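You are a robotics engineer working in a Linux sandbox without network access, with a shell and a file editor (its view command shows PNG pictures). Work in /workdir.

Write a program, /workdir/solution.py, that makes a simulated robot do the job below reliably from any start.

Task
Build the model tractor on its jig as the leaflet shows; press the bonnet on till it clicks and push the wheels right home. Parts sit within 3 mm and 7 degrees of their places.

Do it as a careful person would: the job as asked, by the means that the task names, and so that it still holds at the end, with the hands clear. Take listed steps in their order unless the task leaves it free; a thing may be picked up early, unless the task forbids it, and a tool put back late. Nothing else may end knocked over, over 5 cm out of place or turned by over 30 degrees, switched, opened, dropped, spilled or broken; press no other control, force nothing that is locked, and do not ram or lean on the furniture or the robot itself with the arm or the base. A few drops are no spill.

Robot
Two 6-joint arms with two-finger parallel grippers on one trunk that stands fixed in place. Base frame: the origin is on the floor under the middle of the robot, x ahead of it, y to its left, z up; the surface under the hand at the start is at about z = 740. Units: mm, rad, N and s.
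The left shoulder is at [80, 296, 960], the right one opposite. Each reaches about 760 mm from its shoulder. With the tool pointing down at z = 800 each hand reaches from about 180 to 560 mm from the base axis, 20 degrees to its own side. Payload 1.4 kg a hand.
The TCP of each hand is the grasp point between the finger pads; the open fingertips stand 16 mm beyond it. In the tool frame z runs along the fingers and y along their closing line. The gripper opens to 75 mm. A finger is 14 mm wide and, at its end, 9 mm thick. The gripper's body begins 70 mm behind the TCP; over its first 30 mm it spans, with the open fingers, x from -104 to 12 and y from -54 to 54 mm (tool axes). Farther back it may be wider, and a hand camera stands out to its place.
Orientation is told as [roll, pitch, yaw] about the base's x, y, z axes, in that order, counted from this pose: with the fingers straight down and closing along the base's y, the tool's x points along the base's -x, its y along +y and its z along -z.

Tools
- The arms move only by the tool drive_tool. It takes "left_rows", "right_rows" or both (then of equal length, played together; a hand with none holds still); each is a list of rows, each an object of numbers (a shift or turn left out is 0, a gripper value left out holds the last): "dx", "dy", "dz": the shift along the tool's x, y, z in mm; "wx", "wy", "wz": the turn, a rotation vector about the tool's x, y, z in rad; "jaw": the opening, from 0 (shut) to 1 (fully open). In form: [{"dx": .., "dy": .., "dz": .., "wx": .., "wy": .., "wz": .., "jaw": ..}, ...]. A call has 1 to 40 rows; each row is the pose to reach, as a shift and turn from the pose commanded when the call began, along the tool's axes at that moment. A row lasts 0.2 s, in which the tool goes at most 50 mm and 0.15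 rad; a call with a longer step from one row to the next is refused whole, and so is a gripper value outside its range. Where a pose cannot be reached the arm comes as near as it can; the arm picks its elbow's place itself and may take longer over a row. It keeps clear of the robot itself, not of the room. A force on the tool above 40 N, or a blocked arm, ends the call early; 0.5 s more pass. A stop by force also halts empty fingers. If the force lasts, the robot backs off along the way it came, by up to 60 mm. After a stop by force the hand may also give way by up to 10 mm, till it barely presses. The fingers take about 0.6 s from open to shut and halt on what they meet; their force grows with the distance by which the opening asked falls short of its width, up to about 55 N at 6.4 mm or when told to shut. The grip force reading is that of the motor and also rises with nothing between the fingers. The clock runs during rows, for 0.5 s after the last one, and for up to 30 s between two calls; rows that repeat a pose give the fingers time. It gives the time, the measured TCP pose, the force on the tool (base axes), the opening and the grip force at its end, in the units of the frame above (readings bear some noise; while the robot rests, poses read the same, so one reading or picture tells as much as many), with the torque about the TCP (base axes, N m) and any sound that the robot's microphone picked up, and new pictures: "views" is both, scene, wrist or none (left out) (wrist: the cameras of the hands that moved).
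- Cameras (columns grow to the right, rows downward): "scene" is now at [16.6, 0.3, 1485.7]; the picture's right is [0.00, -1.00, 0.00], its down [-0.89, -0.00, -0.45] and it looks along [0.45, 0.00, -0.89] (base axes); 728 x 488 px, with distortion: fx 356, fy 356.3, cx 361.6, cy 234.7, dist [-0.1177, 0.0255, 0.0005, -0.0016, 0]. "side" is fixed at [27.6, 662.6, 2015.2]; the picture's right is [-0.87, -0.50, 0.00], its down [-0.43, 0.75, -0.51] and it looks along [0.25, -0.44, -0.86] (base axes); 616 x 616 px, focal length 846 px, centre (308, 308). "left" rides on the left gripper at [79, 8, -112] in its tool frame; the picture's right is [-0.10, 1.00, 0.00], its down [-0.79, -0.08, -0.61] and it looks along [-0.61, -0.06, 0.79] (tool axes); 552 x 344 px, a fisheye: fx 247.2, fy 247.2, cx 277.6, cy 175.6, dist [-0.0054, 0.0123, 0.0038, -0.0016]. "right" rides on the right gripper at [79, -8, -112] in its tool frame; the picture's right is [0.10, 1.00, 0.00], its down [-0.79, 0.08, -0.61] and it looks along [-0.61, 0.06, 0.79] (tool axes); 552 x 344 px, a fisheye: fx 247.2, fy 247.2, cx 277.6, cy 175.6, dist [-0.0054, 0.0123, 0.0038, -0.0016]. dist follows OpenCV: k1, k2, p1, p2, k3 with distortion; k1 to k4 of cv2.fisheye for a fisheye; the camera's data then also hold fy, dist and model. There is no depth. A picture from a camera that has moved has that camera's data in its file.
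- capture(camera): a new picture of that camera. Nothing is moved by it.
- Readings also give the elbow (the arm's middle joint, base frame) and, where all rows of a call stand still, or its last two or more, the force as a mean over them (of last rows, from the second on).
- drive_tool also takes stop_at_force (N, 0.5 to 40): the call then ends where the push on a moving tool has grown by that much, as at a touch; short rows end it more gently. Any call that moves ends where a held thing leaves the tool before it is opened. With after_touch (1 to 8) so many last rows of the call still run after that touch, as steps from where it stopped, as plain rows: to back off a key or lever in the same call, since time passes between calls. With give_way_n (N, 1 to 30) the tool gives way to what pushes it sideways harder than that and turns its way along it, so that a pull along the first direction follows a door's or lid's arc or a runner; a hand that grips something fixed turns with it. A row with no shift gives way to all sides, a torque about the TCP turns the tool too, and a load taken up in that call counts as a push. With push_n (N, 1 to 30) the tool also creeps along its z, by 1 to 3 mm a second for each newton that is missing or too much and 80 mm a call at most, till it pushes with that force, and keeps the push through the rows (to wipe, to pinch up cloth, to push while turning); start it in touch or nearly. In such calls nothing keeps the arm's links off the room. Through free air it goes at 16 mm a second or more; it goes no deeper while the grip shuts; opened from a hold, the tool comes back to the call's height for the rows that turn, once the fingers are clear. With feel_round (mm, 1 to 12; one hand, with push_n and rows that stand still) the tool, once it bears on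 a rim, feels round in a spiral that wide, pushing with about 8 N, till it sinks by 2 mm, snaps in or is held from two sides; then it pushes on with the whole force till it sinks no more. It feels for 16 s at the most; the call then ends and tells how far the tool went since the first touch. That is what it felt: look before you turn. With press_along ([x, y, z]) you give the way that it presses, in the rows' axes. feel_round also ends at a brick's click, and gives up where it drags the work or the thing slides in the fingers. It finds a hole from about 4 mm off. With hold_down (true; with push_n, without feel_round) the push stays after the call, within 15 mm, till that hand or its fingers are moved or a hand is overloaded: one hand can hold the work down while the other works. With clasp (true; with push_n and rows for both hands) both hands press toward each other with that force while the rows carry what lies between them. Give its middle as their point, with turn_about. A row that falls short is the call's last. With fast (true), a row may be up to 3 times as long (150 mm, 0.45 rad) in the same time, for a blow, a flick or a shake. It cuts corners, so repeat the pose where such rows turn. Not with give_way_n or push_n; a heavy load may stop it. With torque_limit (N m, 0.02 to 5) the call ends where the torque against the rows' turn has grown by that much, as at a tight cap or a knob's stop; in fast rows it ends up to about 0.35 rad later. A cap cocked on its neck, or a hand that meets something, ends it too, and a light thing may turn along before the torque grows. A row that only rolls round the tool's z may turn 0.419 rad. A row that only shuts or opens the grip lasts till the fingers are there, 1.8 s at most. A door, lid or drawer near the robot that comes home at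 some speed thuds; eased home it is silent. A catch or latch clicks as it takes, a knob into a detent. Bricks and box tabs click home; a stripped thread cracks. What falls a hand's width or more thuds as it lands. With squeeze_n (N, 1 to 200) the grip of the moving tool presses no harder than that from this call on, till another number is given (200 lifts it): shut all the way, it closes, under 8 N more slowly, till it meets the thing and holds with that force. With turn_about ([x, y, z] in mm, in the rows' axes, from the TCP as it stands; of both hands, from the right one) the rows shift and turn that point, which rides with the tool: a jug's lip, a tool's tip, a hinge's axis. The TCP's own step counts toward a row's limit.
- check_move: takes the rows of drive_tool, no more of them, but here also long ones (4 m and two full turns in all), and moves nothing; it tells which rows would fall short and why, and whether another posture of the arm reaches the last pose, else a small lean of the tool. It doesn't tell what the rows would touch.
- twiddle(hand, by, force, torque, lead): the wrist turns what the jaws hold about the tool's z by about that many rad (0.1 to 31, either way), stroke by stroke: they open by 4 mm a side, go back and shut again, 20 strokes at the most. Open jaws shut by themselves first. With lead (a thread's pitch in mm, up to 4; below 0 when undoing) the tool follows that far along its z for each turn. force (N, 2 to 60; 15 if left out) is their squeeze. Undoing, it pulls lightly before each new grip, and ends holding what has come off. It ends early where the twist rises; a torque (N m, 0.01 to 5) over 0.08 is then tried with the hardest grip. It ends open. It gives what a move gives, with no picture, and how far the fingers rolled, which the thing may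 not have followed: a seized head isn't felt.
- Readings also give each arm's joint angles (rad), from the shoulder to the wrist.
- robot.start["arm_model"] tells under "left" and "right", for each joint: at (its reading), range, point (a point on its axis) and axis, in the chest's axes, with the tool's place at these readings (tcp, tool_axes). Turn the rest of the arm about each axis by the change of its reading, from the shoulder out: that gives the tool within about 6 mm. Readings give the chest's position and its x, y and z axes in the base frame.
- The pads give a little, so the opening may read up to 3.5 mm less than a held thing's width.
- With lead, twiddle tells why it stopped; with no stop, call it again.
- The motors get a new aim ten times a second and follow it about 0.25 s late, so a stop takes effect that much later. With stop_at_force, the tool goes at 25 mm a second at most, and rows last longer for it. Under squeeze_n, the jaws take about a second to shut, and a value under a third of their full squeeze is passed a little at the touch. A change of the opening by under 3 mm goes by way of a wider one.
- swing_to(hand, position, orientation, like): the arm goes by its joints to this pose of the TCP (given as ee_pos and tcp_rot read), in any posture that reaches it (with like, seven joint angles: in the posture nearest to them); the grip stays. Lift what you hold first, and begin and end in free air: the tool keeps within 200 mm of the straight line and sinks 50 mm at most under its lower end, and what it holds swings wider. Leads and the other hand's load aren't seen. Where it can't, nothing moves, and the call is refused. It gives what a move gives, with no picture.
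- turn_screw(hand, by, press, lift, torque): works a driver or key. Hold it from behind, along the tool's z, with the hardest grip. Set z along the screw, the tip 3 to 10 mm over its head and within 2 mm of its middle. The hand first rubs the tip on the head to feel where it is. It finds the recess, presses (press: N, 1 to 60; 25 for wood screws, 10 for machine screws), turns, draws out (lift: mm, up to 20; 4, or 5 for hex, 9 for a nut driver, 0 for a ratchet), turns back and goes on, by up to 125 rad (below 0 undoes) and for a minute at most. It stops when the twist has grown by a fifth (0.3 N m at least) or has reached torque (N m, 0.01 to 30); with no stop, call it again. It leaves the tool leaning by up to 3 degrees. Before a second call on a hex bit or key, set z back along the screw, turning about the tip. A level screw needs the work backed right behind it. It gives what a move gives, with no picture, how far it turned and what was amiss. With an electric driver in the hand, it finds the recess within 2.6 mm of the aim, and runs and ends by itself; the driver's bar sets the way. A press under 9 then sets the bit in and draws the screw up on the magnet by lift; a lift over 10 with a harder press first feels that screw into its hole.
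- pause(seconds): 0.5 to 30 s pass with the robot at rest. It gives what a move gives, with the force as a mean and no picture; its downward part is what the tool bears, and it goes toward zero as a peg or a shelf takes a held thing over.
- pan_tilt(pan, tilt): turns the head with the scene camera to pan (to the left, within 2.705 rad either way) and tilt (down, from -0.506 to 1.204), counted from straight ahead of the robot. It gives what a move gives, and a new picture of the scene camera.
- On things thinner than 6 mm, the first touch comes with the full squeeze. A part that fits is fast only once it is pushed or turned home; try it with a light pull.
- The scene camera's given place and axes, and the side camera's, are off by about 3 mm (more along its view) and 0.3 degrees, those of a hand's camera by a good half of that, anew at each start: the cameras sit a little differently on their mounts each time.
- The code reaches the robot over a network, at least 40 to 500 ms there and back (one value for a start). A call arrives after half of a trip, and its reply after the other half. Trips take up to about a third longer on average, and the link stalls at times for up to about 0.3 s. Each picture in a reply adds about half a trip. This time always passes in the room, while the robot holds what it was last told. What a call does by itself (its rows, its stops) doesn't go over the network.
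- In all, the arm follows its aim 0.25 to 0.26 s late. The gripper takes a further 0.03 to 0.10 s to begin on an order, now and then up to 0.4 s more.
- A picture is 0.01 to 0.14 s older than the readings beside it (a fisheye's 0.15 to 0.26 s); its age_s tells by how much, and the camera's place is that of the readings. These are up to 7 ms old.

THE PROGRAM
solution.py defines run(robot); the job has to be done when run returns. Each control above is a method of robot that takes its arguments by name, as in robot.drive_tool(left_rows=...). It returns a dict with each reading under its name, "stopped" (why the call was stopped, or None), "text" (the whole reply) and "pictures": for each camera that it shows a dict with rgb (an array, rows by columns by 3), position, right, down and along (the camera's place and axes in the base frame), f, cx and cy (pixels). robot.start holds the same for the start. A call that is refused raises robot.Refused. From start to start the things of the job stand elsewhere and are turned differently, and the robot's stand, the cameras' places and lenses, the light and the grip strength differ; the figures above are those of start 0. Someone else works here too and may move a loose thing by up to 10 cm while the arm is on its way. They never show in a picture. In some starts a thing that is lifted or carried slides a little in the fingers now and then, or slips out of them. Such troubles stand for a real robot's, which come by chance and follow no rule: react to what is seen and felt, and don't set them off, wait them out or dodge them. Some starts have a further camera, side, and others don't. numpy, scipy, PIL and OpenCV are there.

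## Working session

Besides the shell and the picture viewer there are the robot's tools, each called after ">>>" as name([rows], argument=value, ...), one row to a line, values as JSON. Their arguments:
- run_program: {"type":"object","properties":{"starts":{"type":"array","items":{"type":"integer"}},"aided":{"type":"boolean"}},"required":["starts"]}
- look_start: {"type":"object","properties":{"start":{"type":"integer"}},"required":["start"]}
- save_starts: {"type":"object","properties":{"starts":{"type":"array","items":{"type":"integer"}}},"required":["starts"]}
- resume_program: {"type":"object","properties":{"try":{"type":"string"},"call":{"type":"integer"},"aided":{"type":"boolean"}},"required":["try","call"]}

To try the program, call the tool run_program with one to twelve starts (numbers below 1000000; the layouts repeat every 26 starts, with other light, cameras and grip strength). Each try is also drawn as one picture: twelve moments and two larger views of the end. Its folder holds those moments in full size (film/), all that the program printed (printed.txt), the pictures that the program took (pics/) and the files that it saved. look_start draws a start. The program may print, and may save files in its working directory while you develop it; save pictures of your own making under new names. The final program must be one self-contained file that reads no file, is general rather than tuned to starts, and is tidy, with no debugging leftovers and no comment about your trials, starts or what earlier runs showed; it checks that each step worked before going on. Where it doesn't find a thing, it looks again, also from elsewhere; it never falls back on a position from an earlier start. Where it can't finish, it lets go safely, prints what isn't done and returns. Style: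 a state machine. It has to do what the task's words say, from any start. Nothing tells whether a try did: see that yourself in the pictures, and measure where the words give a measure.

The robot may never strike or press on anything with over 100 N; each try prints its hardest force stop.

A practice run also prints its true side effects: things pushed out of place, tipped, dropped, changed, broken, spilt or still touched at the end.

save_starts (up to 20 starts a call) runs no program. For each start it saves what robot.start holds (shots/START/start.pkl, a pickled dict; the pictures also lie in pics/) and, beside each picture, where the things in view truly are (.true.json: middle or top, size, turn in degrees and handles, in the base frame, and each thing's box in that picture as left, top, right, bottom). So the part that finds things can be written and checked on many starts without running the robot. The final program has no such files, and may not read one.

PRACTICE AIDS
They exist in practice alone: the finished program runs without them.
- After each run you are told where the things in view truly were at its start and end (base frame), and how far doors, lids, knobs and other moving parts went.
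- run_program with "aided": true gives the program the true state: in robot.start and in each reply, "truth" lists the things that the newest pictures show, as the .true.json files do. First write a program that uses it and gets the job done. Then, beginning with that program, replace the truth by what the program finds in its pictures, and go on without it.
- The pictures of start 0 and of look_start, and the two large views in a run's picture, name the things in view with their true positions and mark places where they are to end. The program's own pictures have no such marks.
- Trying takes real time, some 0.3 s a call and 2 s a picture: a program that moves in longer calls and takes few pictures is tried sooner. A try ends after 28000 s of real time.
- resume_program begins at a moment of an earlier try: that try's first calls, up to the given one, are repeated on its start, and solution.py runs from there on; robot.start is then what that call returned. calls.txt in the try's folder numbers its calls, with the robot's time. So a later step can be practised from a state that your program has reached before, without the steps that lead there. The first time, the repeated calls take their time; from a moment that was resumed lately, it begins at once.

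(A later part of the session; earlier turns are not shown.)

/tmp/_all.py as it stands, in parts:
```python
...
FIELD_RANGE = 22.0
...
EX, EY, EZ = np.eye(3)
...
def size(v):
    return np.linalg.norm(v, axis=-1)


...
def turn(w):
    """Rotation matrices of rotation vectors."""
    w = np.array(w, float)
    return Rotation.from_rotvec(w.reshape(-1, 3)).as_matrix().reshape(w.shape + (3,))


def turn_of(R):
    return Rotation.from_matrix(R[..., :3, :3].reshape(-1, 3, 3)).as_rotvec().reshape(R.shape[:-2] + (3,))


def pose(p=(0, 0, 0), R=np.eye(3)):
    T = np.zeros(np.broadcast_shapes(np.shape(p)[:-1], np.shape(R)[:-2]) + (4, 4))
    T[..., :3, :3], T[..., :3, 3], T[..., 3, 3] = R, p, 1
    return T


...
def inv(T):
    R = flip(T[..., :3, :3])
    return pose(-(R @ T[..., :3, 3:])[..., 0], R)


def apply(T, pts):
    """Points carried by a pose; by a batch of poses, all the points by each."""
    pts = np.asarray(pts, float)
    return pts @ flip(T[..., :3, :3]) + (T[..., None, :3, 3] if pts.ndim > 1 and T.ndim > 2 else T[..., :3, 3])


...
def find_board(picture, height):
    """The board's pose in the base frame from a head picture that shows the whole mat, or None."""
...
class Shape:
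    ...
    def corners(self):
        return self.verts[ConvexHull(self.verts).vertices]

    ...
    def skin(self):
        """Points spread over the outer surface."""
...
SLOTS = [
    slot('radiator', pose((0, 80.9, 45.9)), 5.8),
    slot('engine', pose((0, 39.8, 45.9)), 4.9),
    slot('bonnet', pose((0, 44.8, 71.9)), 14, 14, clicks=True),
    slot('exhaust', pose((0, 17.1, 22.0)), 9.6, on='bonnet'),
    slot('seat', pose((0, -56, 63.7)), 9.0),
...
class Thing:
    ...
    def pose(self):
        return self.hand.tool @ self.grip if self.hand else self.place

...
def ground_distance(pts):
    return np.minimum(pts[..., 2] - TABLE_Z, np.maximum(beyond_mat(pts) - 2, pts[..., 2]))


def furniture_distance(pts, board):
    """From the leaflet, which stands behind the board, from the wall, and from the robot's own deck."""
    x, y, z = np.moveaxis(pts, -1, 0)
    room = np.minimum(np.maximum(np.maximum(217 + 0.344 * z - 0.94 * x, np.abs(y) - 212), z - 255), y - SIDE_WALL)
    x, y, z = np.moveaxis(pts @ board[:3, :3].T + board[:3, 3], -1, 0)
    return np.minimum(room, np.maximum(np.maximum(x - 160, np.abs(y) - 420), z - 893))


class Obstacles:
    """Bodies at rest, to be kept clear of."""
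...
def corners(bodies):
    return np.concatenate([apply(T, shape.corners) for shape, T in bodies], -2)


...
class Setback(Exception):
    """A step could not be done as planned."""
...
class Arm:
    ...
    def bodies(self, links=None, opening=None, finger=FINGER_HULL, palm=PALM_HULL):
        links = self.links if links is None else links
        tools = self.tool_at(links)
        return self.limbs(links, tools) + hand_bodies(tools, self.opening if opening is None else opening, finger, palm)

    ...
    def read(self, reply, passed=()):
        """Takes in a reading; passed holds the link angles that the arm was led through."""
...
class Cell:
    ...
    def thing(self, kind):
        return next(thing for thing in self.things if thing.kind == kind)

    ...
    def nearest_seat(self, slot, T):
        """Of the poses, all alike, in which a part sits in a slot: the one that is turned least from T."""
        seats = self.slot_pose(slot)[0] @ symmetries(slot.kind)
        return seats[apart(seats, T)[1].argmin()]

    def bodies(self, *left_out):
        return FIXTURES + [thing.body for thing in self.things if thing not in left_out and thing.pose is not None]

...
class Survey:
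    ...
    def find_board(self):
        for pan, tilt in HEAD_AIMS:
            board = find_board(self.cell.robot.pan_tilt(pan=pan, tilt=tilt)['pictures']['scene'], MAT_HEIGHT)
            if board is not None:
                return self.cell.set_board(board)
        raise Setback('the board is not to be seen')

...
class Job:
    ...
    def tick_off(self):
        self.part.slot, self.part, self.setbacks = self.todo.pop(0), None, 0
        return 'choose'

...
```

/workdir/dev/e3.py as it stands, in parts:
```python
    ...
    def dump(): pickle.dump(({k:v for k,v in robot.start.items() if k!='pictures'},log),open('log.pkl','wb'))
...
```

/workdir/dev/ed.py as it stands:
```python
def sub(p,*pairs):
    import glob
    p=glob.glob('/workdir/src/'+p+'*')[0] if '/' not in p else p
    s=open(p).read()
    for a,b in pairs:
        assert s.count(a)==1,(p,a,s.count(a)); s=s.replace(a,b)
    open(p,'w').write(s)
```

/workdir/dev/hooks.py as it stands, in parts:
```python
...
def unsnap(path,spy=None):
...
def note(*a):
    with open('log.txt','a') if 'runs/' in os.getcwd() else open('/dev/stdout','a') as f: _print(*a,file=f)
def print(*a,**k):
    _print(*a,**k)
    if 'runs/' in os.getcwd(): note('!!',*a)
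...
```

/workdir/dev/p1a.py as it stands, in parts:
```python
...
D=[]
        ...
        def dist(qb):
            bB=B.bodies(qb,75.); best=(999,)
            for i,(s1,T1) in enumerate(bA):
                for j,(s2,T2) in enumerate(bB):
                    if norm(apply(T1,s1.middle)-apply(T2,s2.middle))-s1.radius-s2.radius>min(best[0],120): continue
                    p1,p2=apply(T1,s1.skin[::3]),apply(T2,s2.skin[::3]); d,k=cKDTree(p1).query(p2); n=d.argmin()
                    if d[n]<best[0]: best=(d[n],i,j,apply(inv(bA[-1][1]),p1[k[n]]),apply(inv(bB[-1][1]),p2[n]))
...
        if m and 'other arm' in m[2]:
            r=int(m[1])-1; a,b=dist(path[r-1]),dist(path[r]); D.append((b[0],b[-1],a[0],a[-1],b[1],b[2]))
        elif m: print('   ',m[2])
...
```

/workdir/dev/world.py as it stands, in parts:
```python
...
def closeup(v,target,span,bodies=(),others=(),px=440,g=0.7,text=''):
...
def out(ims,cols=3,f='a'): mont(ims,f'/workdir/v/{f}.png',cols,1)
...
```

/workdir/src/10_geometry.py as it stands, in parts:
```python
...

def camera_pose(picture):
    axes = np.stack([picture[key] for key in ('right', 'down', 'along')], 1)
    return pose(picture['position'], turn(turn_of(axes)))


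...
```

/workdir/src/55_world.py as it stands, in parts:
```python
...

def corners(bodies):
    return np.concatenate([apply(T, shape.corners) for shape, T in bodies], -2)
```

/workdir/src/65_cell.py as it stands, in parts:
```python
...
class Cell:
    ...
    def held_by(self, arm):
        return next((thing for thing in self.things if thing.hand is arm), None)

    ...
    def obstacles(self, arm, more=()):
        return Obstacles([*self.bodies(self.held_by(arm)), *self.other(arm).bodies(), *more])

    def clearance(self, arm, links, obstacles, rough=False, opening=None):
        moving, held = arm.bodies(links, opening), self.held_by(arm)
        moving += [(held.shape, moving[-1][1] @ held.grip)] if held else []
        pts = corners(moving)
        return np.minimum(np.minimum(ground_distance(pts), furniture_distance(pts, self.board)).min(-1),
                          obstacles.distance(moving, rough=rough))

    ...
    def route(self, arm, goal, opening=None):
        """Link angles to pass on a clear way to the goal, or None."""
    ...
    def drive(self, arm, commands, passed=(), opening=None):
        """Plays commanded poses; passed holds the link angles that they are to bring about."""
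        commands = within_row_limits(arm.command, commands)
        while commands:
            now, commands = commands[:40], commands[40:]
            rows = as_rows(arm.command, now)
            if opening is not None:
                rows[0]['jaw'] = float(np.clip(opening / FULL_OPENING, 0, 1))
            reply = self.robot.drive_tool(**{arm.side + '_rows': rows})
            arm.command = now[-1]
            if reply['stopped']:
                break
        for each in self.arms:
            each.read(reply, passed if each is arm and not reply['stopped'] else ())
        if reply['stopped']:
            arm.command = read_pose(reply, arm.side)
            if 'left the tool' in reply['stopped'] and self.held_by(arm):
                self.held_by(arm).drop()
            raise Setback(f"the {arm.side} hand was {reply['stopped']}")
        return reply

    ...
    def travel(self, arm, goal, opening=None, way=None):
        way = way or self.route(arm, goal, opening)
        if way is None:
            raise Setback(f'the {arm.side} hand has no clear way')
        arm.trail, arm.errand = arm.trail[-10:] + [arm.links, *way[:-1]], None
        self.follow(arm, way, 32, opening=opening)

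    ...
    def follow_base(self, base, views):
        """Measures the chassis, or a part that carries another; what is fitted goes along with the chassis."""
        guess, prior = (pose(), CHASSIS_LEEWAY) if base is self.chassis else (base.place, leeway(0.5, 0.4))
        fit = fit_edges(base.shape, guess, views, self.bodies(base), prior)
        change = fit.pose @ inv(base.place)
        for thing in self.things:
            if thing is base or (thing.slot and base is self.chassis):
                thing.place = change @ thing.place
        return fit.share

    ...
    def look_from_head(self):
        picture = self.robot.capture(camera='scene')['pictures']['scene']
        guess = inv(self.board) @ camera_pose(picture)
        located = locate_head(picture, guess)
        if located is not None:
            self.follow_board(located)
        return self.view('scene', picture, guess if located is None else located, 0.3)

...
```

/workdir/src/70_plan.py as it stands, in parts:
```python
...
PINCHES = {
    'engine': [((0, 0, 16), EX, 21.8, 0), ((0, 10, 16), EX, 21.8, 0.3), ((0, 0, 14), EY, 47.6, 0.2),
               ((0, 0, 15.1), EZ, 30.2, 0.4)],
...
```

```bash
cd /workdir; cat >> dev/p1a.py <<'E'
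E
python3 - <<'E'
s=open('/workdir/dev/p1a.py').read()
s=s.replace("            return best\n","            g=min(size(corners(bA)-bB[5][1][:3,3]).min(),size(corners(bB)-bA[5][1][:3,3]).min())\n            return (*best,g)\n")
s=s.replace("D.append(b); ","D.append((b[0],b[-1],a[0],a[-1],b[1],b[2]))").replace("            if b[0]>30: print(s,side,r,'%.0f %.0f'%(a[0],b[0]),b[1:])\n","")
s=s.replace("print(np.sort([d[0] for d in D]).round())","D=np.array(D); pickle.dump(D,open('/tmp/D.pkl','wb')); print(D[D[:,0]>14][np.argsort(D[D[:,0]>14][:,1])].round().astype(int).tolist())")
open('/workdir/dev/p1a.py','w').write(s)
E
OMP_NUM_THREADS=1 timeout 500 python3 dev/p1a.py | tail -1
```

```text
[[18, 54, 21, 55, 4, 7], [17, 54, 22, 58, 5, 7], [15, 55, 20, 60, 7, 5], [17, 58, 26, 67, 5, 8], [18, 59, 27, 67, 5, 5], [15, 59, 22, 66, 5, 8], [15, 59, 18, 59, 4, 8], [14, 59, 20, 66, 5, 7], [25, 62, 34, 71, 5, 5], [25, 64, 30, 69, 7, 7], [24, 64, 29, 72, 8, 7], [25, 64, 29, 68, 7, 6], [25, 65, 34, 73, 5, 7], [22, 65, 24, 69, 5, 6], [17, 66, 23, 73, 7, 7], [21, 66, 20, 70, 8, 6], [14, 67, 18, 67, 5, 6], [27, 68, 34, 75, 5, 7], [29, 68, 36, 76, 5, 7], [30, 69, 40, 79, 5, 5], [19, 69, 28, 76, 5, 7], [15, 69, 20, 76, 5, 7], [18, 69, 19, 65, 4, 8], [34, 70, 39, 75, 5, 7], [24, 70, 28, 78, 4, 6], [22, 71, 28, 77, 7, 7], [28, 71, 31, 75, 5, 7], [31, 71, 39, 79, 5, 6], [34, 72, 42, 80, 5, 7], [28, 72, 36, 81, 5, 7], [29, 73, 35, 80, 7, 7], [29, 73, 37, 82, 5, 8], [22, 74, 29, 83, 6, 7], [27, 74, 32, 81, 8, 7], [24, 74, 32, 84, 6, 7], [38, 74, 43, 79, 5, 7], [29, 75, 37, 82, 5, 7], [19, 75, 27, 81, 5, 7], [35, 75, 38, 84, 5, 8], [17, 75, 22, 77, 5, 7], [38, 75, 45, 83, 5, 5], [19, 76, 26, 86, 8, 7], [19, 76, 26, 85, 6, 7], [22, 76, 25, 84, 8, 6], [30, 77, 35, 82, 5, 7], [27, 77, 32, 82, 8, 7],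 [37, 77, 38, 81, 8, 7], [19, 77, 23, 87, 8, 6], [27, 78, 30, 82, 4, 7], [30, 78, 37, 84, 5, 7], [23, 78, 30, 87, 6, 7], [33, 78, 42, 89, 5, 8], [28, 78, 38, 86, 7, 6], [19, 79, 28, 88, 7, 7], [36, 79, 44, 88, 5, 7], [20, 80, 18, 87, 8, 7], [17, 80, 20, 89, 8, 6], [17, 80, 20, 77, 4, 8], [36, 81, 41, 82, 5, 8], [39, 81, 46, 88, 5, 7], [39, 82, 47, 91, 5, 7], [19, 83, 24, 91, 8, 7], [22, 83, 28, 90, 8, 6], [27, 83, 37, 87, 4, 7], [40, 83, 45, 88, 5, 7], [45, 84, 51, 91, 5, 7], [24, 84, 29, 90, 8, 7], [14, 85, 20, 93, 4, 7], [29, 85, 34, 89, 4, 8], [38, 87, 44, 93, 5, 7], [43, 89, 49, 94, 5, 7], [41, 95, 47, 104, 7, 7], [41, 95, 49, 101, 5, 7], [20, 97, 24, 97, 4, 6], [16, 98, 24, 97, 4, 7], [24, 99, 29, 97, 4, 6], [17, 103, 15, 103, 7, 7], [27, 125, 31, 122, 4, 6]]
```

```bash
cd /workdir; sed -n 95,190p src/30_mat.py; cat src/50_sight.py; cat src/00_head.py
```

```text
            found.append(nudged(cam, np.r_[step, turns[i]]))
        return found

    def terms(self, cam, width):
        """Misses (px) of the line pieces, their slopes for a nudge of the camera, and their weights."""
        k, ok = self.families(cam)
        p = on_plane(cam, self.rays)
        at = p[np.arange(len(p)), k]
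        for a in (0, 1):
            lines = LINES[a]
            at[k == a] = lines[np.searchsorted((lines[1:] + lines[:-1]) / 2, at[k == a])]
            ok &= (p[:, a] > lines[0] - 3) & (p[:, a] < lines[-1] + 3)
        k, at, d = k[ok], at[ok], self.rays[ok] @ cam[:3, :3].T
        across = np.eye(3)[k]
        v = across * (at - cam[k, 3])[:, None] - EZ * cam[2, 3]
        n = np.cross(np.eye(3)[1 - k], v)
        n = unit(n)
        e = self.f * (n * d).sum(1)
        reach = cam[2, 3] / -d[:, 2]
        J = self.f * np.hstack([n / reach[:, None], np.cross(d, n)])
        return e, J, np.maximum(1 - (e / width) ** 2, 0) ** 2

    def settle(self, cam, widths=(5, 4, 3, 2.5, 2, 1.5, 1.5)):
        """Fits the camera to the lines. Gives its pose, the weight of the support and its information."""
        damp = np.diag([0.02] * 3 + [500.0] * 3)
        for width in widths:
            e, J, w = self.terms(cam, width)
            H = (J.T * w) @ J
            cam = nudged(cam, -np.linalg.solve(H + damp, (J.T * w) @ e))
        return cam, float(w.sum()), H


def outline_score(mask, lens, cam):
    """How well the blue of a picture keeps to the mat's outline."""
    v, u = np.mgrid[2:lens.height:4, 2:lens.width:4].reshape(2, -1)
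    p = on_plane(cam, lens.rays(np.stack([u, v], 1)[mask[v, u]]))[:, :2]
    beyond = np.maximum(MAT_LO - p, p - MAT_HI).max(1)
    return -float((beyond > 2).sum())


def locate_camera(rgb, lens, guess, spread):
    """The camera's pose and its information from the grid, given a guess with its covariance; None if unsure."""
    grid = Grid(rgb, lens)
    if len(grid.rays) < 150:
        return None
    shift_sd, turn_sd = (np.sqrt(np.linalg.eigvalsh(block)[-1]) for block in (spread[:3, :3], spread[3:, 3:]))
    starts = [guess] if shift_sd < 2.5 else []
    if shift_sd > 0.9:
        starts += grid.search(guess, 1.5 * min(5, round(np.degrees(turn_sd) * 1.6 + 1)))
    if not starts:
        return None
    cam, support, H = max((grid.settle(start) for start in starts), key=lambda fit: fit[1])
    weight = np.linalg.inv(spread + np.linalg.inv(H / 4 + 1e-6 * np.eye(6)))

    def surprise(T):
        return np.einsum('...i,ij,...j', gap(guess, T), weight, gap(guess, T))

    cells = shifted(cam, np.mgrid[-2:3, -2:3, :1].reshape(3, -1).T * (*PITCH, 0))
    fits = [grid.settle(cell, (2.5, 1.5, 1.5, 1.5)) for cell in cells[surprise(cells) < surprise(cells).min() + 25]]
    cam, support, H = fits[0] if len(fits) == 1 else max(
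        fits, key=lambda fit: fit[1] / 10 + outline_score(grid.mask, lens, fit[0]) - surprise(fit[0]))
    if support < max(100, 0.3 * len(grid.terms(cam, 1.5)[0])) or surprise(cam) > (40 if apart(guess, cam)[0] > 5 else 400):
        return None
    return cam, H / 4


def locate_head(picture, guess):
    """The head camera's pose from the grid, given a close guess; None if unsure."""
    grid = Grid(picture['rgb'], Lens(picture))
    if len(grid.rays) < 300:
        return None
    cam, support, _ = max((grid.settle(shifted(guess, EZ * dz), (3, 2.5, 2, 2, 1.5, 1.5, 1.2, 1.2)) for dz in (-7, 0, 7)),
                          key=lambda fit: fit[1])
    return cam if support > 0.5 * len(grid.rays) else None


def find_board(picture, height):
    """The board's pose in the base frame from a head picture that shows the whole mat, or None."""
    mask = cv2.morphologyEx(mat_mask(picture['rgb']).astype(np.uint8), cv2.MORPH_OPEN, np.ones((3, 3), np.uint8))
    outlines = cv2.findContours(mask, cv2.RETR_EXTERNAL, cv2.CHAIN_APPROX_NONE)[0]
    if not outlines:
        return None
    cam, rays = camera_pose(picture), Lens(picture).rays(max(outlines, key=cv2.contourArea)[:, 0])
    for _ in range(2):
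        middle, sides, angle = cv2.minAreaRect(on_plane(cam, rays, height)[:, :2].astype(np.float32))
        scale = (MAT_HI - MAT_LO) / (np.sort(sides) + 1)
        if np.abs(scale - 1).max() > 0.04:
            return None
        board = spin(EZ, (angle + 90 * (sides[0] > sides[1]) + 90) % 180 - 90, (*middle, height))
        height = cam[2, 3] + (height - cam[2, 3]) * scale[1]
    board = board @ pose((*-(MAT_LO + MAT_HI) / 2, 0))
    located = locate_head(picture, inv(board) @ cam)
    return board if located is None else nudged(board, gap(board, cam @ inv(located)) * (1, 1, 1, 0, 0, 1))
# ----------------------------------------------------------------------------------------------
# Pictures, and fitting a shape's edges to them. A body is a pair of a shape and its pose.
# ----------------------------------------------------------------------------------------------
MAT_COLOUR = np.array([85.0, 122.0, 158.0])

# With the white balance set by the mat: the ends and the width of each paint's streak of chroma, and its brightness.
PAINTS = {
    'mat': (-0.245 - 0.135j, -0.30 - 0.165j, 0.015, 35, 180),
    'line': (-0.25 - 0.14j, 0j, 0.015, 120, 300),
    'table': (0.035 + 0.028j, 0.08 + 0.065j, 0.012, 110, 300),
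    'floor': (0j, 0.22 + 0.09j, 0.03, 0, 130),
    'wood': (0.1 + 0.07j, 0.3 + 0.2j, 0.03, 18, 200),
    'red': (0.24 + 0.01j, 1.05 + 0.03j, 0.05, 20, 230),
    'yellow': (0.2 + 0.26j, 0.58 + 0.44j, 0.06, 45, 240),
    'green': (-0.04 + 0.085j, -0.19 + 0.01j, 0.03, 16, 130),
    'cream': (-0.02 + 0.03j, 0.16 + 0.16j, 0.03, 55, 240),
    'black': (-0.15 - 0.09j, 0.04 + 0.03j, 0.02, 0, 100),
    'grille': (-0.18 - 0.11j, 0.07 + 0.05j, 0.02, 0, 150),
    'grey': (-0.07 - 0.04j, 0.02 + 0.02j, 0.015, 45, 300),
    'steel': (-0.19 - 0.11j, 0.08 + 0.05j, 0.02, 55, 400),
}
PAINTS['hole'] = PAINTS['robot'] = PAINTS['black']


def likeness(colours, paint):
    """How well colours suit a paint, from 0 to 1."""
    start, end, width, dark, light = PAINTS[paint]
    level = colours.mean(-1) + 10
    along = (colours @ np.exp(2j * np.pi / 3 * np.arange(3)) / (1.5 * level) - start) * abs(end - start) / (end - start)
    off = np.maximum(np.abs(along - np.clip(along.real, 0, abs(end - start))) - width, 0) / (0.012 + 0.9 / level)
    beyond = np.log(level / np.clip(level, dark + 10, light + 10)) / 0.12
    return np.exp(-0.5 * np.minimum(off ** 2 + beyond ** 2, 50))


def reach_along(bodies, eye, dirs):
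    """How far each ray from the eye gets before it meets one of the bodies."""
    reach = np.full(len(dirs), np.inf)
    for shape, T in bodies:
        reach = np.minimum(reach, shape.hits(apply(inv(T), eye), dirs @ T[:3, :3])[0])
    return reach


def in_frame(lens, pts, border):
    """Pixels of points given in camera axes, and whether the picture holds them."""
    uv = lens.project(pts)
    inside = (uv > border).all(-1) & (uv < (lens.width - border, lens.height - border)).all(-1) & (pts[..., 2] > 0)
    return uv, inside & (size(uv - lens.c) < (268 - border if lens.fisheye else 380))


def white_balance(rgb, otherwise):
    mat = rgb[::2, ::2][mat_mask(rgb)[::2, ::2]]
    return MAT_COLOUR / np.median(mat, 0) if len(mat) > 1000 else otherwise


class View:
    """A picture, the pose of its camera, and the bodies of the robot as they were then."""

    def __init__(self, picture, cam, robot, balance, trust=1.0):
        self.rgb, self.lens, self.cam, self.robot = picture['rgb'], Lens(picture), cam, robot
        self.balance, self.trust, self.eye = balance, trust, cam[:3, 3]

    def pixels(self, pts, border=4):
        return in_frame(self.lens, apply(inv(self.cam), pts), border)

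    def sees(self, pts, others):
        d = pts - self.eye
        return self.pixels(pts)[1] & (reach_along([*self.robot, *others], self.eye, unit(d)) > size(d) - 1)

    def colours(self, uv):
        """Balanced colours at a grid of pixels."""
        found = cv2.remap(self.rgb, uv.astype(np.float32), None, cv2.INTER_CUBIC, borderMode=cv2.BORDER_REPLICATE)
        return found * self.balance

    def steps(self, uv, normals, span, sides):
        """Places (px along each normal) and odds of the likeliest steps in colour between the paints of two sides."""
        ts = np.arange(-span - 1.5, span + 1.51, 0.5)
        at, along = uv[:, None] + normals[:, None] * ts[:, None], (normals[:, ::-1] * [0.8, -0.8])[:, None]
        profile = sum(self.colours(at + k * along) for k in (-1, 0, 1)) / 3
        tone = 14 * np.sqrt(profile + 25)
        slope = size(tone[:, 2:] - tone[:, :-2])
        before, here, after = slope[:, 1:-3], slope[:, 2:-2], slope[:, 3:-1]
        places = ts[3:-3] + 0.25 * (before - after) / np.minimum(before - 2 * here + after, -1e-6)
        odds = np.clip((here - 3.5) / 24, 0, 1) * (here > before) * (here >= after)
        for paints, facing, colours in zip(sides, sides[::-1], (profile[:, :-6], profile[:, 6:])):
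            for paint in set(paints) | set(facing) - {''}:
                if paint:
                    mine, beside = paints == paint, (paints == '') & (facing == paint)
                    odds[mine] *= 0.15 + 0.85 * likeness(colours[mine], paint)
                    odds[beside] *= 1 - 0.75 * likeness(colours[beside], paint)
        best = np.argsort(-odds, 1)[:, :4]
        return np.take_along_axis(places, best, 1), np.take_along_axis(odds, best, 1)

    def trace(self, shape, T, others, doubt):
        """For the edges that show: slopes (px) for a nudge of the pose, steps found within doubt (mm), and weights."""
        edges, eye = shape.edges, apply(inv(T), self.eye)
        d = edges.p - eye
        a, b = (edges.n1 * unit(d)).sum(1), (edges.n2 * unit(d)).sum(1)
        some = np.nonzero((a * b < 0) | (edges.sharp & (np.maximum(a, b) < -0.12)))[0]
        some = some[self.sees(apply(T, edges.p[some]), others)]
        some = some[shape.hits(eye, unit(d[some]))[0] > size(d[some]) - 0.8]
        if len(some) < 4:
            return np.zeros((0, 6)), np.zeros((0, 4)), np.zeros((0, 4)), np.zeros(0)
        pts = apply(T, edges.p[some])
        uv = self.pixels(pts)[0]
        slopes = np.stack([self.pixels(pts + 0.01 * e)[0] - uv for e in np.eye(3)], -1) * 100
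        along = np.einsum('nij,nj->ni', slopes, edges.t[some] @ T[:3, :3].T)
        normals = unit(along)[:, ::-1] * [1, -1]
        J = np.einsum('ni,nij->nj', normals, slopes)
        aside = (1.5 * J / (J * J).sum(1, keepdims=True)) @ T[:3, :3]
        sides = [shape.paints_met(eye, d[some] + k * aside) for k in (-1, 1)]
        span = np.clip(np.ceil(doubt * np.median(size(J))), 3, 16)
        weights = np.minimum(size(along) * shape.spacing / 2, 1) * np.where(sides[0] == sides[1], 0.5, 1)
        weights *= np.where((np.array(shape.paints)[edges.solid[some]] == 'steel') & edges.sharp[some], 0.3, 1)
        return np.hstack([J, np.cross(pts - T[:3, 3], J)]), *self.steps(uv, normals, span, sides), weights


def leeway(shift, degrees):
    """The information that stands for so much doubt about a pose."""
    return np.diag(np.r_[np.broadcast_to(shift, 3), deg(np.broadcast_to(degrees, 3))] ** -2.0)


FAIR_SHARE = 0.35
SCATTER = np.random.default_rng(0).normal(size=(24, 6)) * (np.arange(24) > 0)[:, None]


def fit_edges(shape, guess, views, others, prior):
    """The pose near a guess that suits the views, with its covariance and the share of its edges found."""
    spread = np.linalg.cholesky(np.linalg.inv(prior))
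    T, nudges = guess, SCATTER @ spread.T
    wide = 2.5 * (size(spread[:3]).max() + shape.radius * size(spread[3:]).max() / 2)
    for doubt, widths in ((wide, (2.5, 2.0, 1.5, 1.2, 1.0, 1.0)), (0, (1.2, 1.0, 0.8, 0.8))):
        traces = [view.trace(shape, T, others, doubt) for view in views]
        J, places, odds, lengths = map(np.concatenate, zip(*traces))
        weights = np.concatenate([trace[3] * view.trust / (1 + trace[3].sum() / 60) for view, trace in zip(views, traces)])
        squares = (J[:, :, None] * J[:, None]).reshape(-1, 36)
        for width in widths:
            misses = places - (nudges @ J.T)[..., None]
            near = odds * np.exp(-0.5 * np.minimum((misses / width) ** 2, 50))
            total, off = near.sum(-1), gap(T, guess) - nudges
            share = weights / (total + 0.15) / width ** 2
            H = prior + ((share * total) @ squares).reshape(-1, 6, 6)
            pull = (share * (near * misses).sum(-1)) @ J + off @ prior
            nudges = nudges + 1.3 * np.linalg.solve(H, pull[..., None])[..., 0]
        best = np.argmax(np.log(total + 0.15) @ weights - ((off @ prior) * off).sum(1) / 2)
        T, nudges = nudged(T, nudges[best]), np.zeros((1, 6))
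    return SimpleNamespace(pose=T, doubt=np.linalg.inv(H[0]), length=lengths.sum(),
                           share=(total[0] / (total[0] + 0.15)) @ lengths / (lengths.sum() + 1e-9))
"""Builds the model tractor on its jig, in the order of the leaflet."""
from contextlib import suppress
from copy import copy
from functools import cached_property, lru_cache, partial, reduce
from itertools import count
from types import SimpleNamespace

import cv2
import numpy as np
from scipy import ndimage
from scipy.sparse.csgraph import shortest_path
from scipy.spatial import ConvexHull
from scipy.spatial.transform import Rotation

PIXEL_ORIGIN = -0.5
FIELD_RANGE = 22.0
```

```bash
cd /workdir; cat dev/ed.py; sed -n 95,170p src/40_shape.py; cat src/45_models.py | head -76
```

```text
def sub(p,*pairs):
    import glob
    p=glob.glob('/workdir/src/'+p+'*')[0] if '/' not in p else p
    s=open(p).read()
    for a,b in pairs:
        assert s.count(a)==1,(p,a,s.count(a)); s=s.replace(a,b)
    open(p,'w').write(s)
        reach, solid = self.hits(eye, dirs)
        return np.where(np.isfinite(reach), np.array(self.paints)[solid], '')

    @cached_property
    def edges(self):
        """Points on the edges that can show: place, direction, the two faces' normals, sharpness and solid."""
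        rows = []
        for a, b, n1, n2, i in self.creases:
            count = max(1, round(size(self.verts[a] - self.verts[b]) / self.spacing))
            rows += [(a, b, i, (k + 0.5) / count, *n1, *n2) for k in range(count)]
        rows = np.array(rows)
        (a, b, solid), share, n1, n2 = rows[:, :3].T.astype(int), rows[:, 3:4], rows[:, 4:7], rows[:, 7:]
        p = self.verts[a] * (1 - share) + self.verts[b] * share
        kind = np.unique(self.paints, return_inverse=True)[1]
        cosine = (n1 * n2).sum(1, keepdims=True)
        over1, over2 = unit(n1 - cosine * n2), unit(n2 - cosine * n1)
        beside = [self.depths(p + 0.3 * d - 0.15 * n) for d, n in ((over1, n2), (over2, n1))]
        alike = (kind[solid][:, None] == kind) & (solid[:, None] != np.arange(len(kind)))
        seam = (beside[0] < 0) & alike, (beside[1] < 0) & alike
        covered = (self.depths(p + 0.25 * unit(n1 + n2)) < 0).any(1)
        buried = (self.depths(p + 0.1 * (n1 - over1)) < 0).any(1) & (self.depths(p + 0.1 * (n2 - over2)) < 0).any(1)
        keep = ~buried & (covered | ~(seam[0].any(1) | seam[1].any(1)))
        return SimpleNamespace(p=p[keep], t=unit(self.verts[b] - self.verts[a])[keep], n1=n1[keep], n2=n2[keep],
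                               sharp=cosine[keep, 0] < 0.75, solid=solid[keep], ends=(a[keep], b[keep], share[keep]))

    @cached_property
    def corners(self):
        return self.verts[ConvexHull(self.verts).vertices]

    @cached_property
    def skin(self):
        """Points spread over the outer surface."""
        pts = [self.verts]
        step = max(3.0, self.radius / 12)
        for a, b, *_ in self.creases:
            pts.append(np.linspace(self.verts[a], self.verts[b], 2 + int(size(self.verts[a] - self.verts[b]) / step)))
        for ring, _, _ in self.faces:
            rim, middle = self.verts[ring], self.verts[ring].mean(0)
            rim = np.vstack([np.linspace(a, b, 2 + int(size(a - b) / step)) for a, b in zip(rim, np.roll(rim, 1, 0))])
            pts += [middle + k * (rim - middle) for k in np.arange(0, 1, step / np.abs(rim - middle).max())]
        pts = np.vstack(pts)
        pts = pts[np.unique(np.round(pts / step), axis=0, return_index=True)[1]]
        return pts[self.depths(pts).min(1) > -0.5]

    @cached_property
    def field(self):
        step = max(1.0, self.radius / 60)
        origin = self.lo - FIELD_RANGE
        count = np.ceil((self.hi - self.lo + 2 * FIELD_RANGE) / step).astype(int) + 1
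        depth = np.full(count, 9.0, np.float32)
        for (v, _), planes in zip(self.solids, np.split(self.planes, self.starts[1:])):
            lo, hi = (np.round((c - origin) / step).astype(int) for c in (v.min(0) - 3 * step, v.max(0) + 4 * step))
            x, y, z = np.ix_(*[(origin[i] + step * np.arange(lo[i], hi[i])).astype(np.float32) for i in range(3)])
            d = reduce(np.maximum, (a * x + b * y + c * z + e for a, b, c, e in planes))
            part = depth[lo[0]:hi[0], lo[1]:hi[1], lo[2]:hi[2]]
            np.minimum(part, d, out=part)
        outer = ndimage.distance_transform_edt(depth > 0.6 * step) * step
        return origin, step, np.where(depth < 2 * step, depth, outer).astype(np.float32)

    def outside(self, pts):
        """Distance of points (in the shape's frame) from the box round it."""
        return size(np.maximum(np.maximum(self.lo - pts, pts - self.hi), 0))

    def nearness(self, poses, pts, limit):
        """For each pose of a set of points, its least distance from the shape, up to a limit."""
        origin, step, values = self.field
        M = (np.dstack([poses[:, :3, :3], poses[:, :3, 3] - self.middle]) / step).astype(np.float32)
        at = M @ np.vstack([pts.T, np.ones(len(pts))]).astype(np.float32)
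        half = ((self.hi - self.middle + limit) / step).astype(np.float32)
        i, j = np.nonzero((np.abs(at[:, 0]) < half[0]) & (np.abs(at[:, 1]) < half[1]) & (np.abs(at[:, 2]) < half[2]))
        least = np.full(len(poses), limit)
        if len(i):
            d = ndimage.map_coordinates(values, (at[i, :, j] + (self.middle - origin) / step).T, order=1, mode='nearest')
            first = np.nonzero(np.diff(i, prepend=-1))[0]
            least[i[first]] = np.minimum(np.minimum.reduceat(d, first), limit)
        return least
# ----------------------------------------------------------------------------------------------
# Models (mm). The chassis lies in the board frame; each part has its axes as on the tractor.
# ----------------------------------------------------------------------------------------------
TABLE_Z, TABLE_FRONT, SIDE_WALL = -10.0, -174.0, -660.0
MIRROR_Y = np.diag([1.0, -1.0, 1.0, 1.0])

CHASSIS = Shape(
    box(pm(14.9), (10.2, 93.7), (38.4, 45.4), 'grey') + box(pm(14.8), (-75.6, 10.2), (38.4, 63.3), 'grey')
    + box(pm(14.85), (-0.6, 8.7), (63.3, 85.6), 'grey') + box(pm(33.7), pm(4.7, 70.05), (27.6, 37.4), 'grey')
    + pocket(0, 80.9, 12.9, 7.0, 1.5, (45.4, 51.5), 'grey') + pocket(0, 39.8, 12.1, 25.2, 1.5, (45.4, 50.6), 'grey')
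    + pocket(0, -56, 7.8, 7.8, 1.6, (63.3, 72.6), 'grey') + box(pm(6.8), (-93.9, -75.6), (39.5, 42.7), 'black')
    + rod(2, (0, -16), 4.7, (63.3, 93.7), 'black', 12) + rod(2, (0, -16), 2.8, (93.7, 105.2), 'black', 12)
    + both_sides(box((14.8, 35.7), pm(11.6, -55), (41.7, 58.4), 'grey')
                 + pocket(28, -55, 2.45, 9.5, 2.2, (58.4, 68.6), 'grey')
                 + box((14.8, 31.8), (-42.6, -4.1), (41.5, 43.5), 'black')
                 + rod(0, (-55, 49.7), 3.5, (35.7, 60), 'steel', 12)
                 + rod(0, (70, 31.7), 2.4, (33.7, 50.1), 'steel', 12)), 2.5)
JIG = Shape(box(pm(11.9), (94.7, 100.8), (0, 43.8), 'wood') + box(pm(14), (44.1, 58), (0, 38), 'wood')
            + box(pm(14), (-70, -50), (0, 38), 'wood')
            + both_sides(box((15.5, 20.9), (44.1, 58), (0, 43.7), 'wood')
                         + box((15.5, 20.9), (-1.8, 7.9), (0, 43.6), 'wood')
                         + box((8.1, 17.8), (-82.9, -76.6), (0, 47.8), 'wood')), 3)
HOLDERS = {'exhaust': [(55, 160, 0)], 'front wheel': [(135, -135, 24.2), (135, -230, 24.2)],
           'rear wheel': [(-80, -190, 41), (20, -250, 41)]}
FIXTURES = [(JIG, pose()), (Shape(rod(2, (0, 0), 7.7, (0, 7.6), 'wood', 12)), pose(HOLDERS['exhaust'][0]))]
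FIXTURES += [(Shape(pocket(0, 0, *half, 4, (0, height), 'wood')), pose((x, y, 0)))
             for half, height, places in (((2.7, 9.8), 8, [(145, 110, 0), (145, 5, 0)]),
                                          ((7.5, 16), 5.5, HOLDERS['front wheel']),
                                          ((12, 27.5), 6, HOLDERS['rear wheel'])) for x, y, _ in places]


def bonnet_solids():
    roof = [(s * x, z) for x, z in ((18.1, 15.7), (15.4, 19.3), (9, 21.6), (3, 22.3)) for s in (-1, 1)]
    top = [(x, y, z) for x, z in roof for y in (-45.9, 42.3)] + [(x, 46.1, 9.9 + 0.37 * z) for x, z in roof]
    top += [(x, y, 14.7) for x in pm(18.1) for y in (-45.9, 46.1)]
    return ([(np.array(top), 'red')] + both_sides(box((16.4, 18.1), (-45.9, 46.1), (0, 14.7), 'red'))
            + box(pm(16.4), (44.1, 46.1), (4.2, 14.7), 'red') + rod(2, (0, -28.8), 3.2, (21.5, 23.7), 'steel', 12)
            + rod(2, (0, 17.1), 6.4, (21.5, 31.6), 'black', 16) + rod(2, (0, 17.1), 3.3, (30, 31.62), 'hole', 12))


def steering_solids():
    a, b = np.arange(21) * np.pi / 10, (np.arange(6) + 0.5) * np.pi / 3
    r, z = 15.3 + 1.6 * np.cos(b), 9.7 + 1.6 * np.sin(b)
    spoke = box(pm(1.3), (-14.2, -6), (9, 10.4), 'steel')
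    return (rod(2, (0, 0), 6.3, (0, 11.75), 'black', 16) + rod(2, (0, 0), 3.3, (-0.02, 11.77), 'hole', 12)
            + loft([np.stack([r * np.cos(t), r * np.sin(t), z], 1) for t in a], 'black')
            + [solid for k in (0, 120, 240) for solid in moved(spoke, spin(EZ, k))])


def mudguard_solids():
    def arc(radius):
        a = np.linspace(-0.7, 0.7, 9)
        return np.stack([radius * np.sin(a), radius * np.cos(a) - 9], 1)

    roof = [[(x, *p) for x in (-1.8, 16.6) for p in pair] for pair in zip(arc(47.3), arc(49.55))]
    return (box(pm(1.85), pm(8.85), (0, 10.4), 'red') + loft(roof, 'red')
            + prism(0, [(-11.9, 10.4), (11.9, 10.4), *arc(48.5)], pm(1.75), 'red'))


def wheel_solids(radius, half, rim, boss, boss_half, bore):
    return (rod(0, (0, 0), radius, pm(half), 'black', 28) + rod(0, (0, 0), rim, pm(half + 0.2), 'cream', 24)
            + rod(0, (0, 0), boss, pm(boss_half), 'cream', 12) + rod(0, (0, 0), bore, pm(boss_half + 0.02), 'hole', 12))


SHAPES = {
    'chassis': CHASSIS,
    'radiator': Shape(box(pm(11.9), pm(5.85), (0, 39.4), 'black') + box(pm(10.4), pm(5.87), (7, 38), 'grille')),
    'engine': Shape(box(pm(10.9), pm(23.8), (0, 21.2), 'green') + box(pm(6.7), pm(21), (21.2, 30.2), 'steel')
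                    + [solid for y in (-15, -5, 5, 15) for solid in rod(0, (y, 15), 2, pm(10.92), 'black', 8)]),
    'bonnet': Shape(bonnet_solids(), 2),
    'exhaust': Shape(rod(2, (0, 0), 2.9, (0, 9.7), 'steel', 12) + rod(2, (0, 0), 5.8, (9.7, 33.4), 'steel', 16)
                     + rod(2, (0, 0), 2.35, (33.4, 51.7), 'black', 12), 1.2),
    'seat': Shape(box(pm(6.85), pm(6.85), (0, 15.3), 'black') + box(pm(13.55), (-12.3, 11.7), (15.3, 18.3), 'yellow')
                  + prism(0, [(-13.7, 18.3), (-9.4, 18.3), (-14.5, 36.5), (-9.4, 36.7)], pm(13.3), 'yellow')),
    'steering wheel': Shape(steering_solids()),
    'mudguard': Shape(mudguard_solids()),
```

```bash
cd /workdir; cat > dev/e1.py <<'E'
exec(open('/workdir/dev/world.py').read())
ims=[]
for s,name in ((3,'0092_tick_off'),(1,'0098_tick_off'),(18,'*tick_off')):
    fs=sorted(glob.glob(f'/workdir/runs/026_start{s}/snap_*tick_off.pkl')); job=unsnap(fs[1])[0]; c=job.cell; e=c.thing('engine'); seat=c.nearest_seat(SLOTS[1],e.place)
    for v in c.views[-2:]:
        ims.append(closeup(v,apply(seat,(0,0,15)),70,[(e.shape,seat)],c.bodies(e),px=420))
out(ims,3)
E
OMP_NUM_THREADS=1 timeout 500 python3 dev/e1.py
```

```text
(no output)
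```

View /workdir/v/a.png

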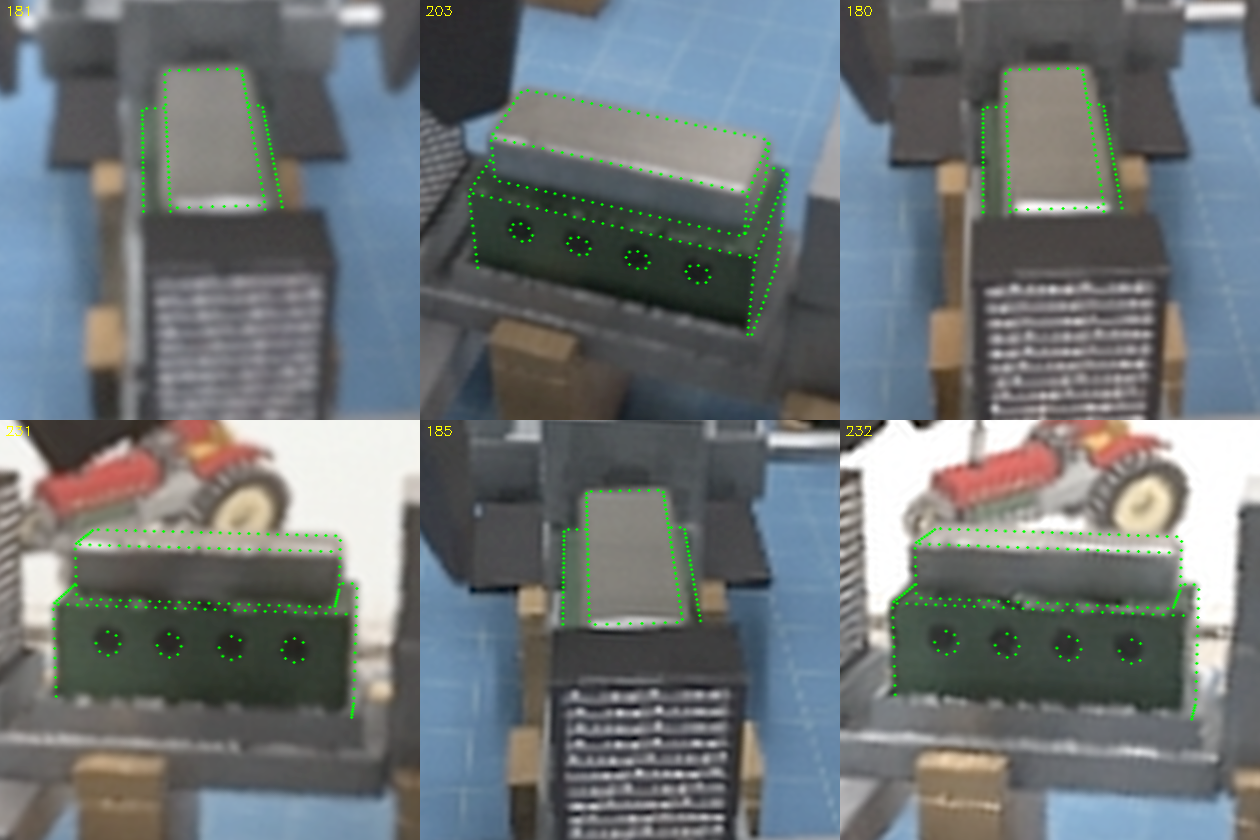

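```bash
cd /workdir; python3 - <<'E'
exec(open('dev/ed.py').read())
sub('00_',("from scipy.spatial import ConvexHull","from scipy.spatial import ConvexHull, KDTree"))
sub('10_',('''def camera_pose(picture):
    axes = np.stack([picture[key] for key in ('right', 'down', 'along')], 1)
    return pose(picture['position'], turn(turn_of(axes)))''','''def rigid(T):
    """The same pose, rid of rounding errors in its axes."""
    return pose(T[:3, 3], turn(turn_of(T)))


def camera_pose(picture):
    return rigid(pose(picture['position'], np.stack([picture[key] for key in ('right', 'down', 'along')], 1)))'''))
sub('40_',('''    @cached_property
    def field(self):''','''    @cached_property
    def sparse_skin(self):
        return np.vstack([self.corners, self.skin[np.unique(np.round(self.skin / 40), axis=0, return_index=True)[1]]])

    @cached_property
    def field(self):'''))
sub('55_',('''def corners(bodies):
    return np.concatenate([apply(T, shape.corners) for shape, T in bodies], -2)''','''def corners(bodies):
    return np.concatenate([apply(T, shape.corners) for shape, T in bodies], -2)


class Berth:
    """The robot keeps its arms much farther apart than their size asks; so distances from an arm count for less."""

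    SCALE = 0.37

    def __init__(self, bodies):
        self.tree = KDTree(np.vstack([apply(T, shape.skin) for shape, T in bodies]))

    def distance(self, moving):
        pts = np.concatenate([apply(T, shape.sparse_skin) for shape, T in moving], -2)
        return self.tree.query(pts, eps=0.1, distance_upper_bound=FIELD_RANGE / self.SCALE)[0].min(-1) * self.SCALE'''))
sub('65_',('''        return Obstacles([*self.bodies(self.held_by(arm)), *self.other(arm).bodies(), *more])
''','''        """What an arm has to keep clear of; more holds bodies of the other arm as it will be later."""
        other = [*self.other(arm).bodies(), *more]
        return Obstacles([*self.bodies(self.held_by(arm)), *other]), Berth(other)
'''),
('''        moving += [(held.shape, moving[-1][1] @ held.grip)] if held else []
        pts = corners(moving)
        return np.minimum(np.minimum(ground_distance(pts), furniture_distance(pts, self.board)).min(-1),
                          obstacles.distance(moving, rough=rough))''','''        (things, other_arm), load = obstacles, [(held.shape, moving[-1][1] @ held.grip)] if held else []
        pts = corners(moving + load)
        return np.minimum.reduce([ground_distance(pts).min(-1), furniture_distance(pts, self.board).min(-1),
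                                  things.distance(moving + load, rough=rough), other_arm.distance(moving)])'''),
('''            reply = self.robot.drive_tool(**{arm.side + '_rows': rows})
            arm.command = now[-1]
''','''            order = {arm.side + '_rows': rows}
            if len(rows) > 2 and 'fall short' in self.robot.check_move(**order)['text']:
                note('  SHORT', self.robot.last['text'][-170:])
                arm.read(reply or arm.reply)
                raise Setback(f'the {arm.side} arm cannot go that way')
            reply = self.robot.drive_tool(**order)
            arm.command = now[-1]
'''),
('''        way = way or self.route(arm, goal, opening)
''','''        way = way or self.route(arm, goal, opening) or self.route(arm, goal, opening) or self.route(arm, goal, opening)
'''),
("thing.place = change @ thing.place","thing.place = rigid(change @ thing.place)"),
('''        guess = inv(self.board) @ camera_pose(picture)
        located''','''        board = find_board(picture, self.board[2, 3])
        guess = inv(self.board if board is None else board) @ camera_pose(picture)
        located'''))
sub('70_',("((0, 0, 16), EX, 21.8, 0), ((0, 10, 16), EX, 21.8, 0.3)","((0, 0, 18), EX, 21.8, 0), ((0, 10, 18), EX, 21.8, 0.3)"))
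E
grep -n "def drive" -A32 src/65_cell.py
```

```text
114:    def drive(self, arm, commands, passed=(), opening=None):
115-        """Plays commanded poses; passed holds the link angles that they are to bring about."""
116-        commands = within_row_limits(arm.command, commands)
117-        while commands:
118-            now, commands = commands[:40], commands[40:]
119-            rows = as_rows(arm.command, now)
120-            if opening is not None:
121-                rows[0]['jaw'] = float(np.clip(opening / FULL_OPENING, 0, 1))
122-            order = {arm.side + '_rows': rows}
123-            if len(rows) > 2 and 'fall short' in self.robot.check_move(**order)['text']:
124-                note('  SHORT', self.robot.last['text'][-170:])
125-                arm.read(reply or arm.reply)
126-                raise Setback(f'the {arm.side} arm cannot go that way')
127-            reply = self.robot.drive_tool(**order)
128-            arm.command = now[-1]
129-            if reply['stopped']:
130-                break
131-        for each in self.arms:
132-            each.read(reply, passed if each is arm and not reply['stopped'] else ())
133-        if reply['stopped']:
134-            arm.command = read_pose(reply, arm.side)
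135-            if 'left the tool' in reply['stopped'] and self.held_by(arm):
136-                self.held_by(arm).drop()
137-            raise Setback(f"the {arm.side} hand was {reply['stopped']}")
138-        return reply
139-
140-    def follow(self, arm, path, step, rest=2, opening=None):
141-        path = paced(arm, path, step)
142-        commands = arm.chain.fk(arm.led(path))
143-        return self.drive(arm, [*commands] + [commands[-1]] * rest, path, opening)
144-
145-    def travel(self, arm, goal, opening=None, way=None):
146-        way = way or self.route(arm, goal, opening) or self.route(arm, goal, opening) or self.route(arm, goal, opening)
```

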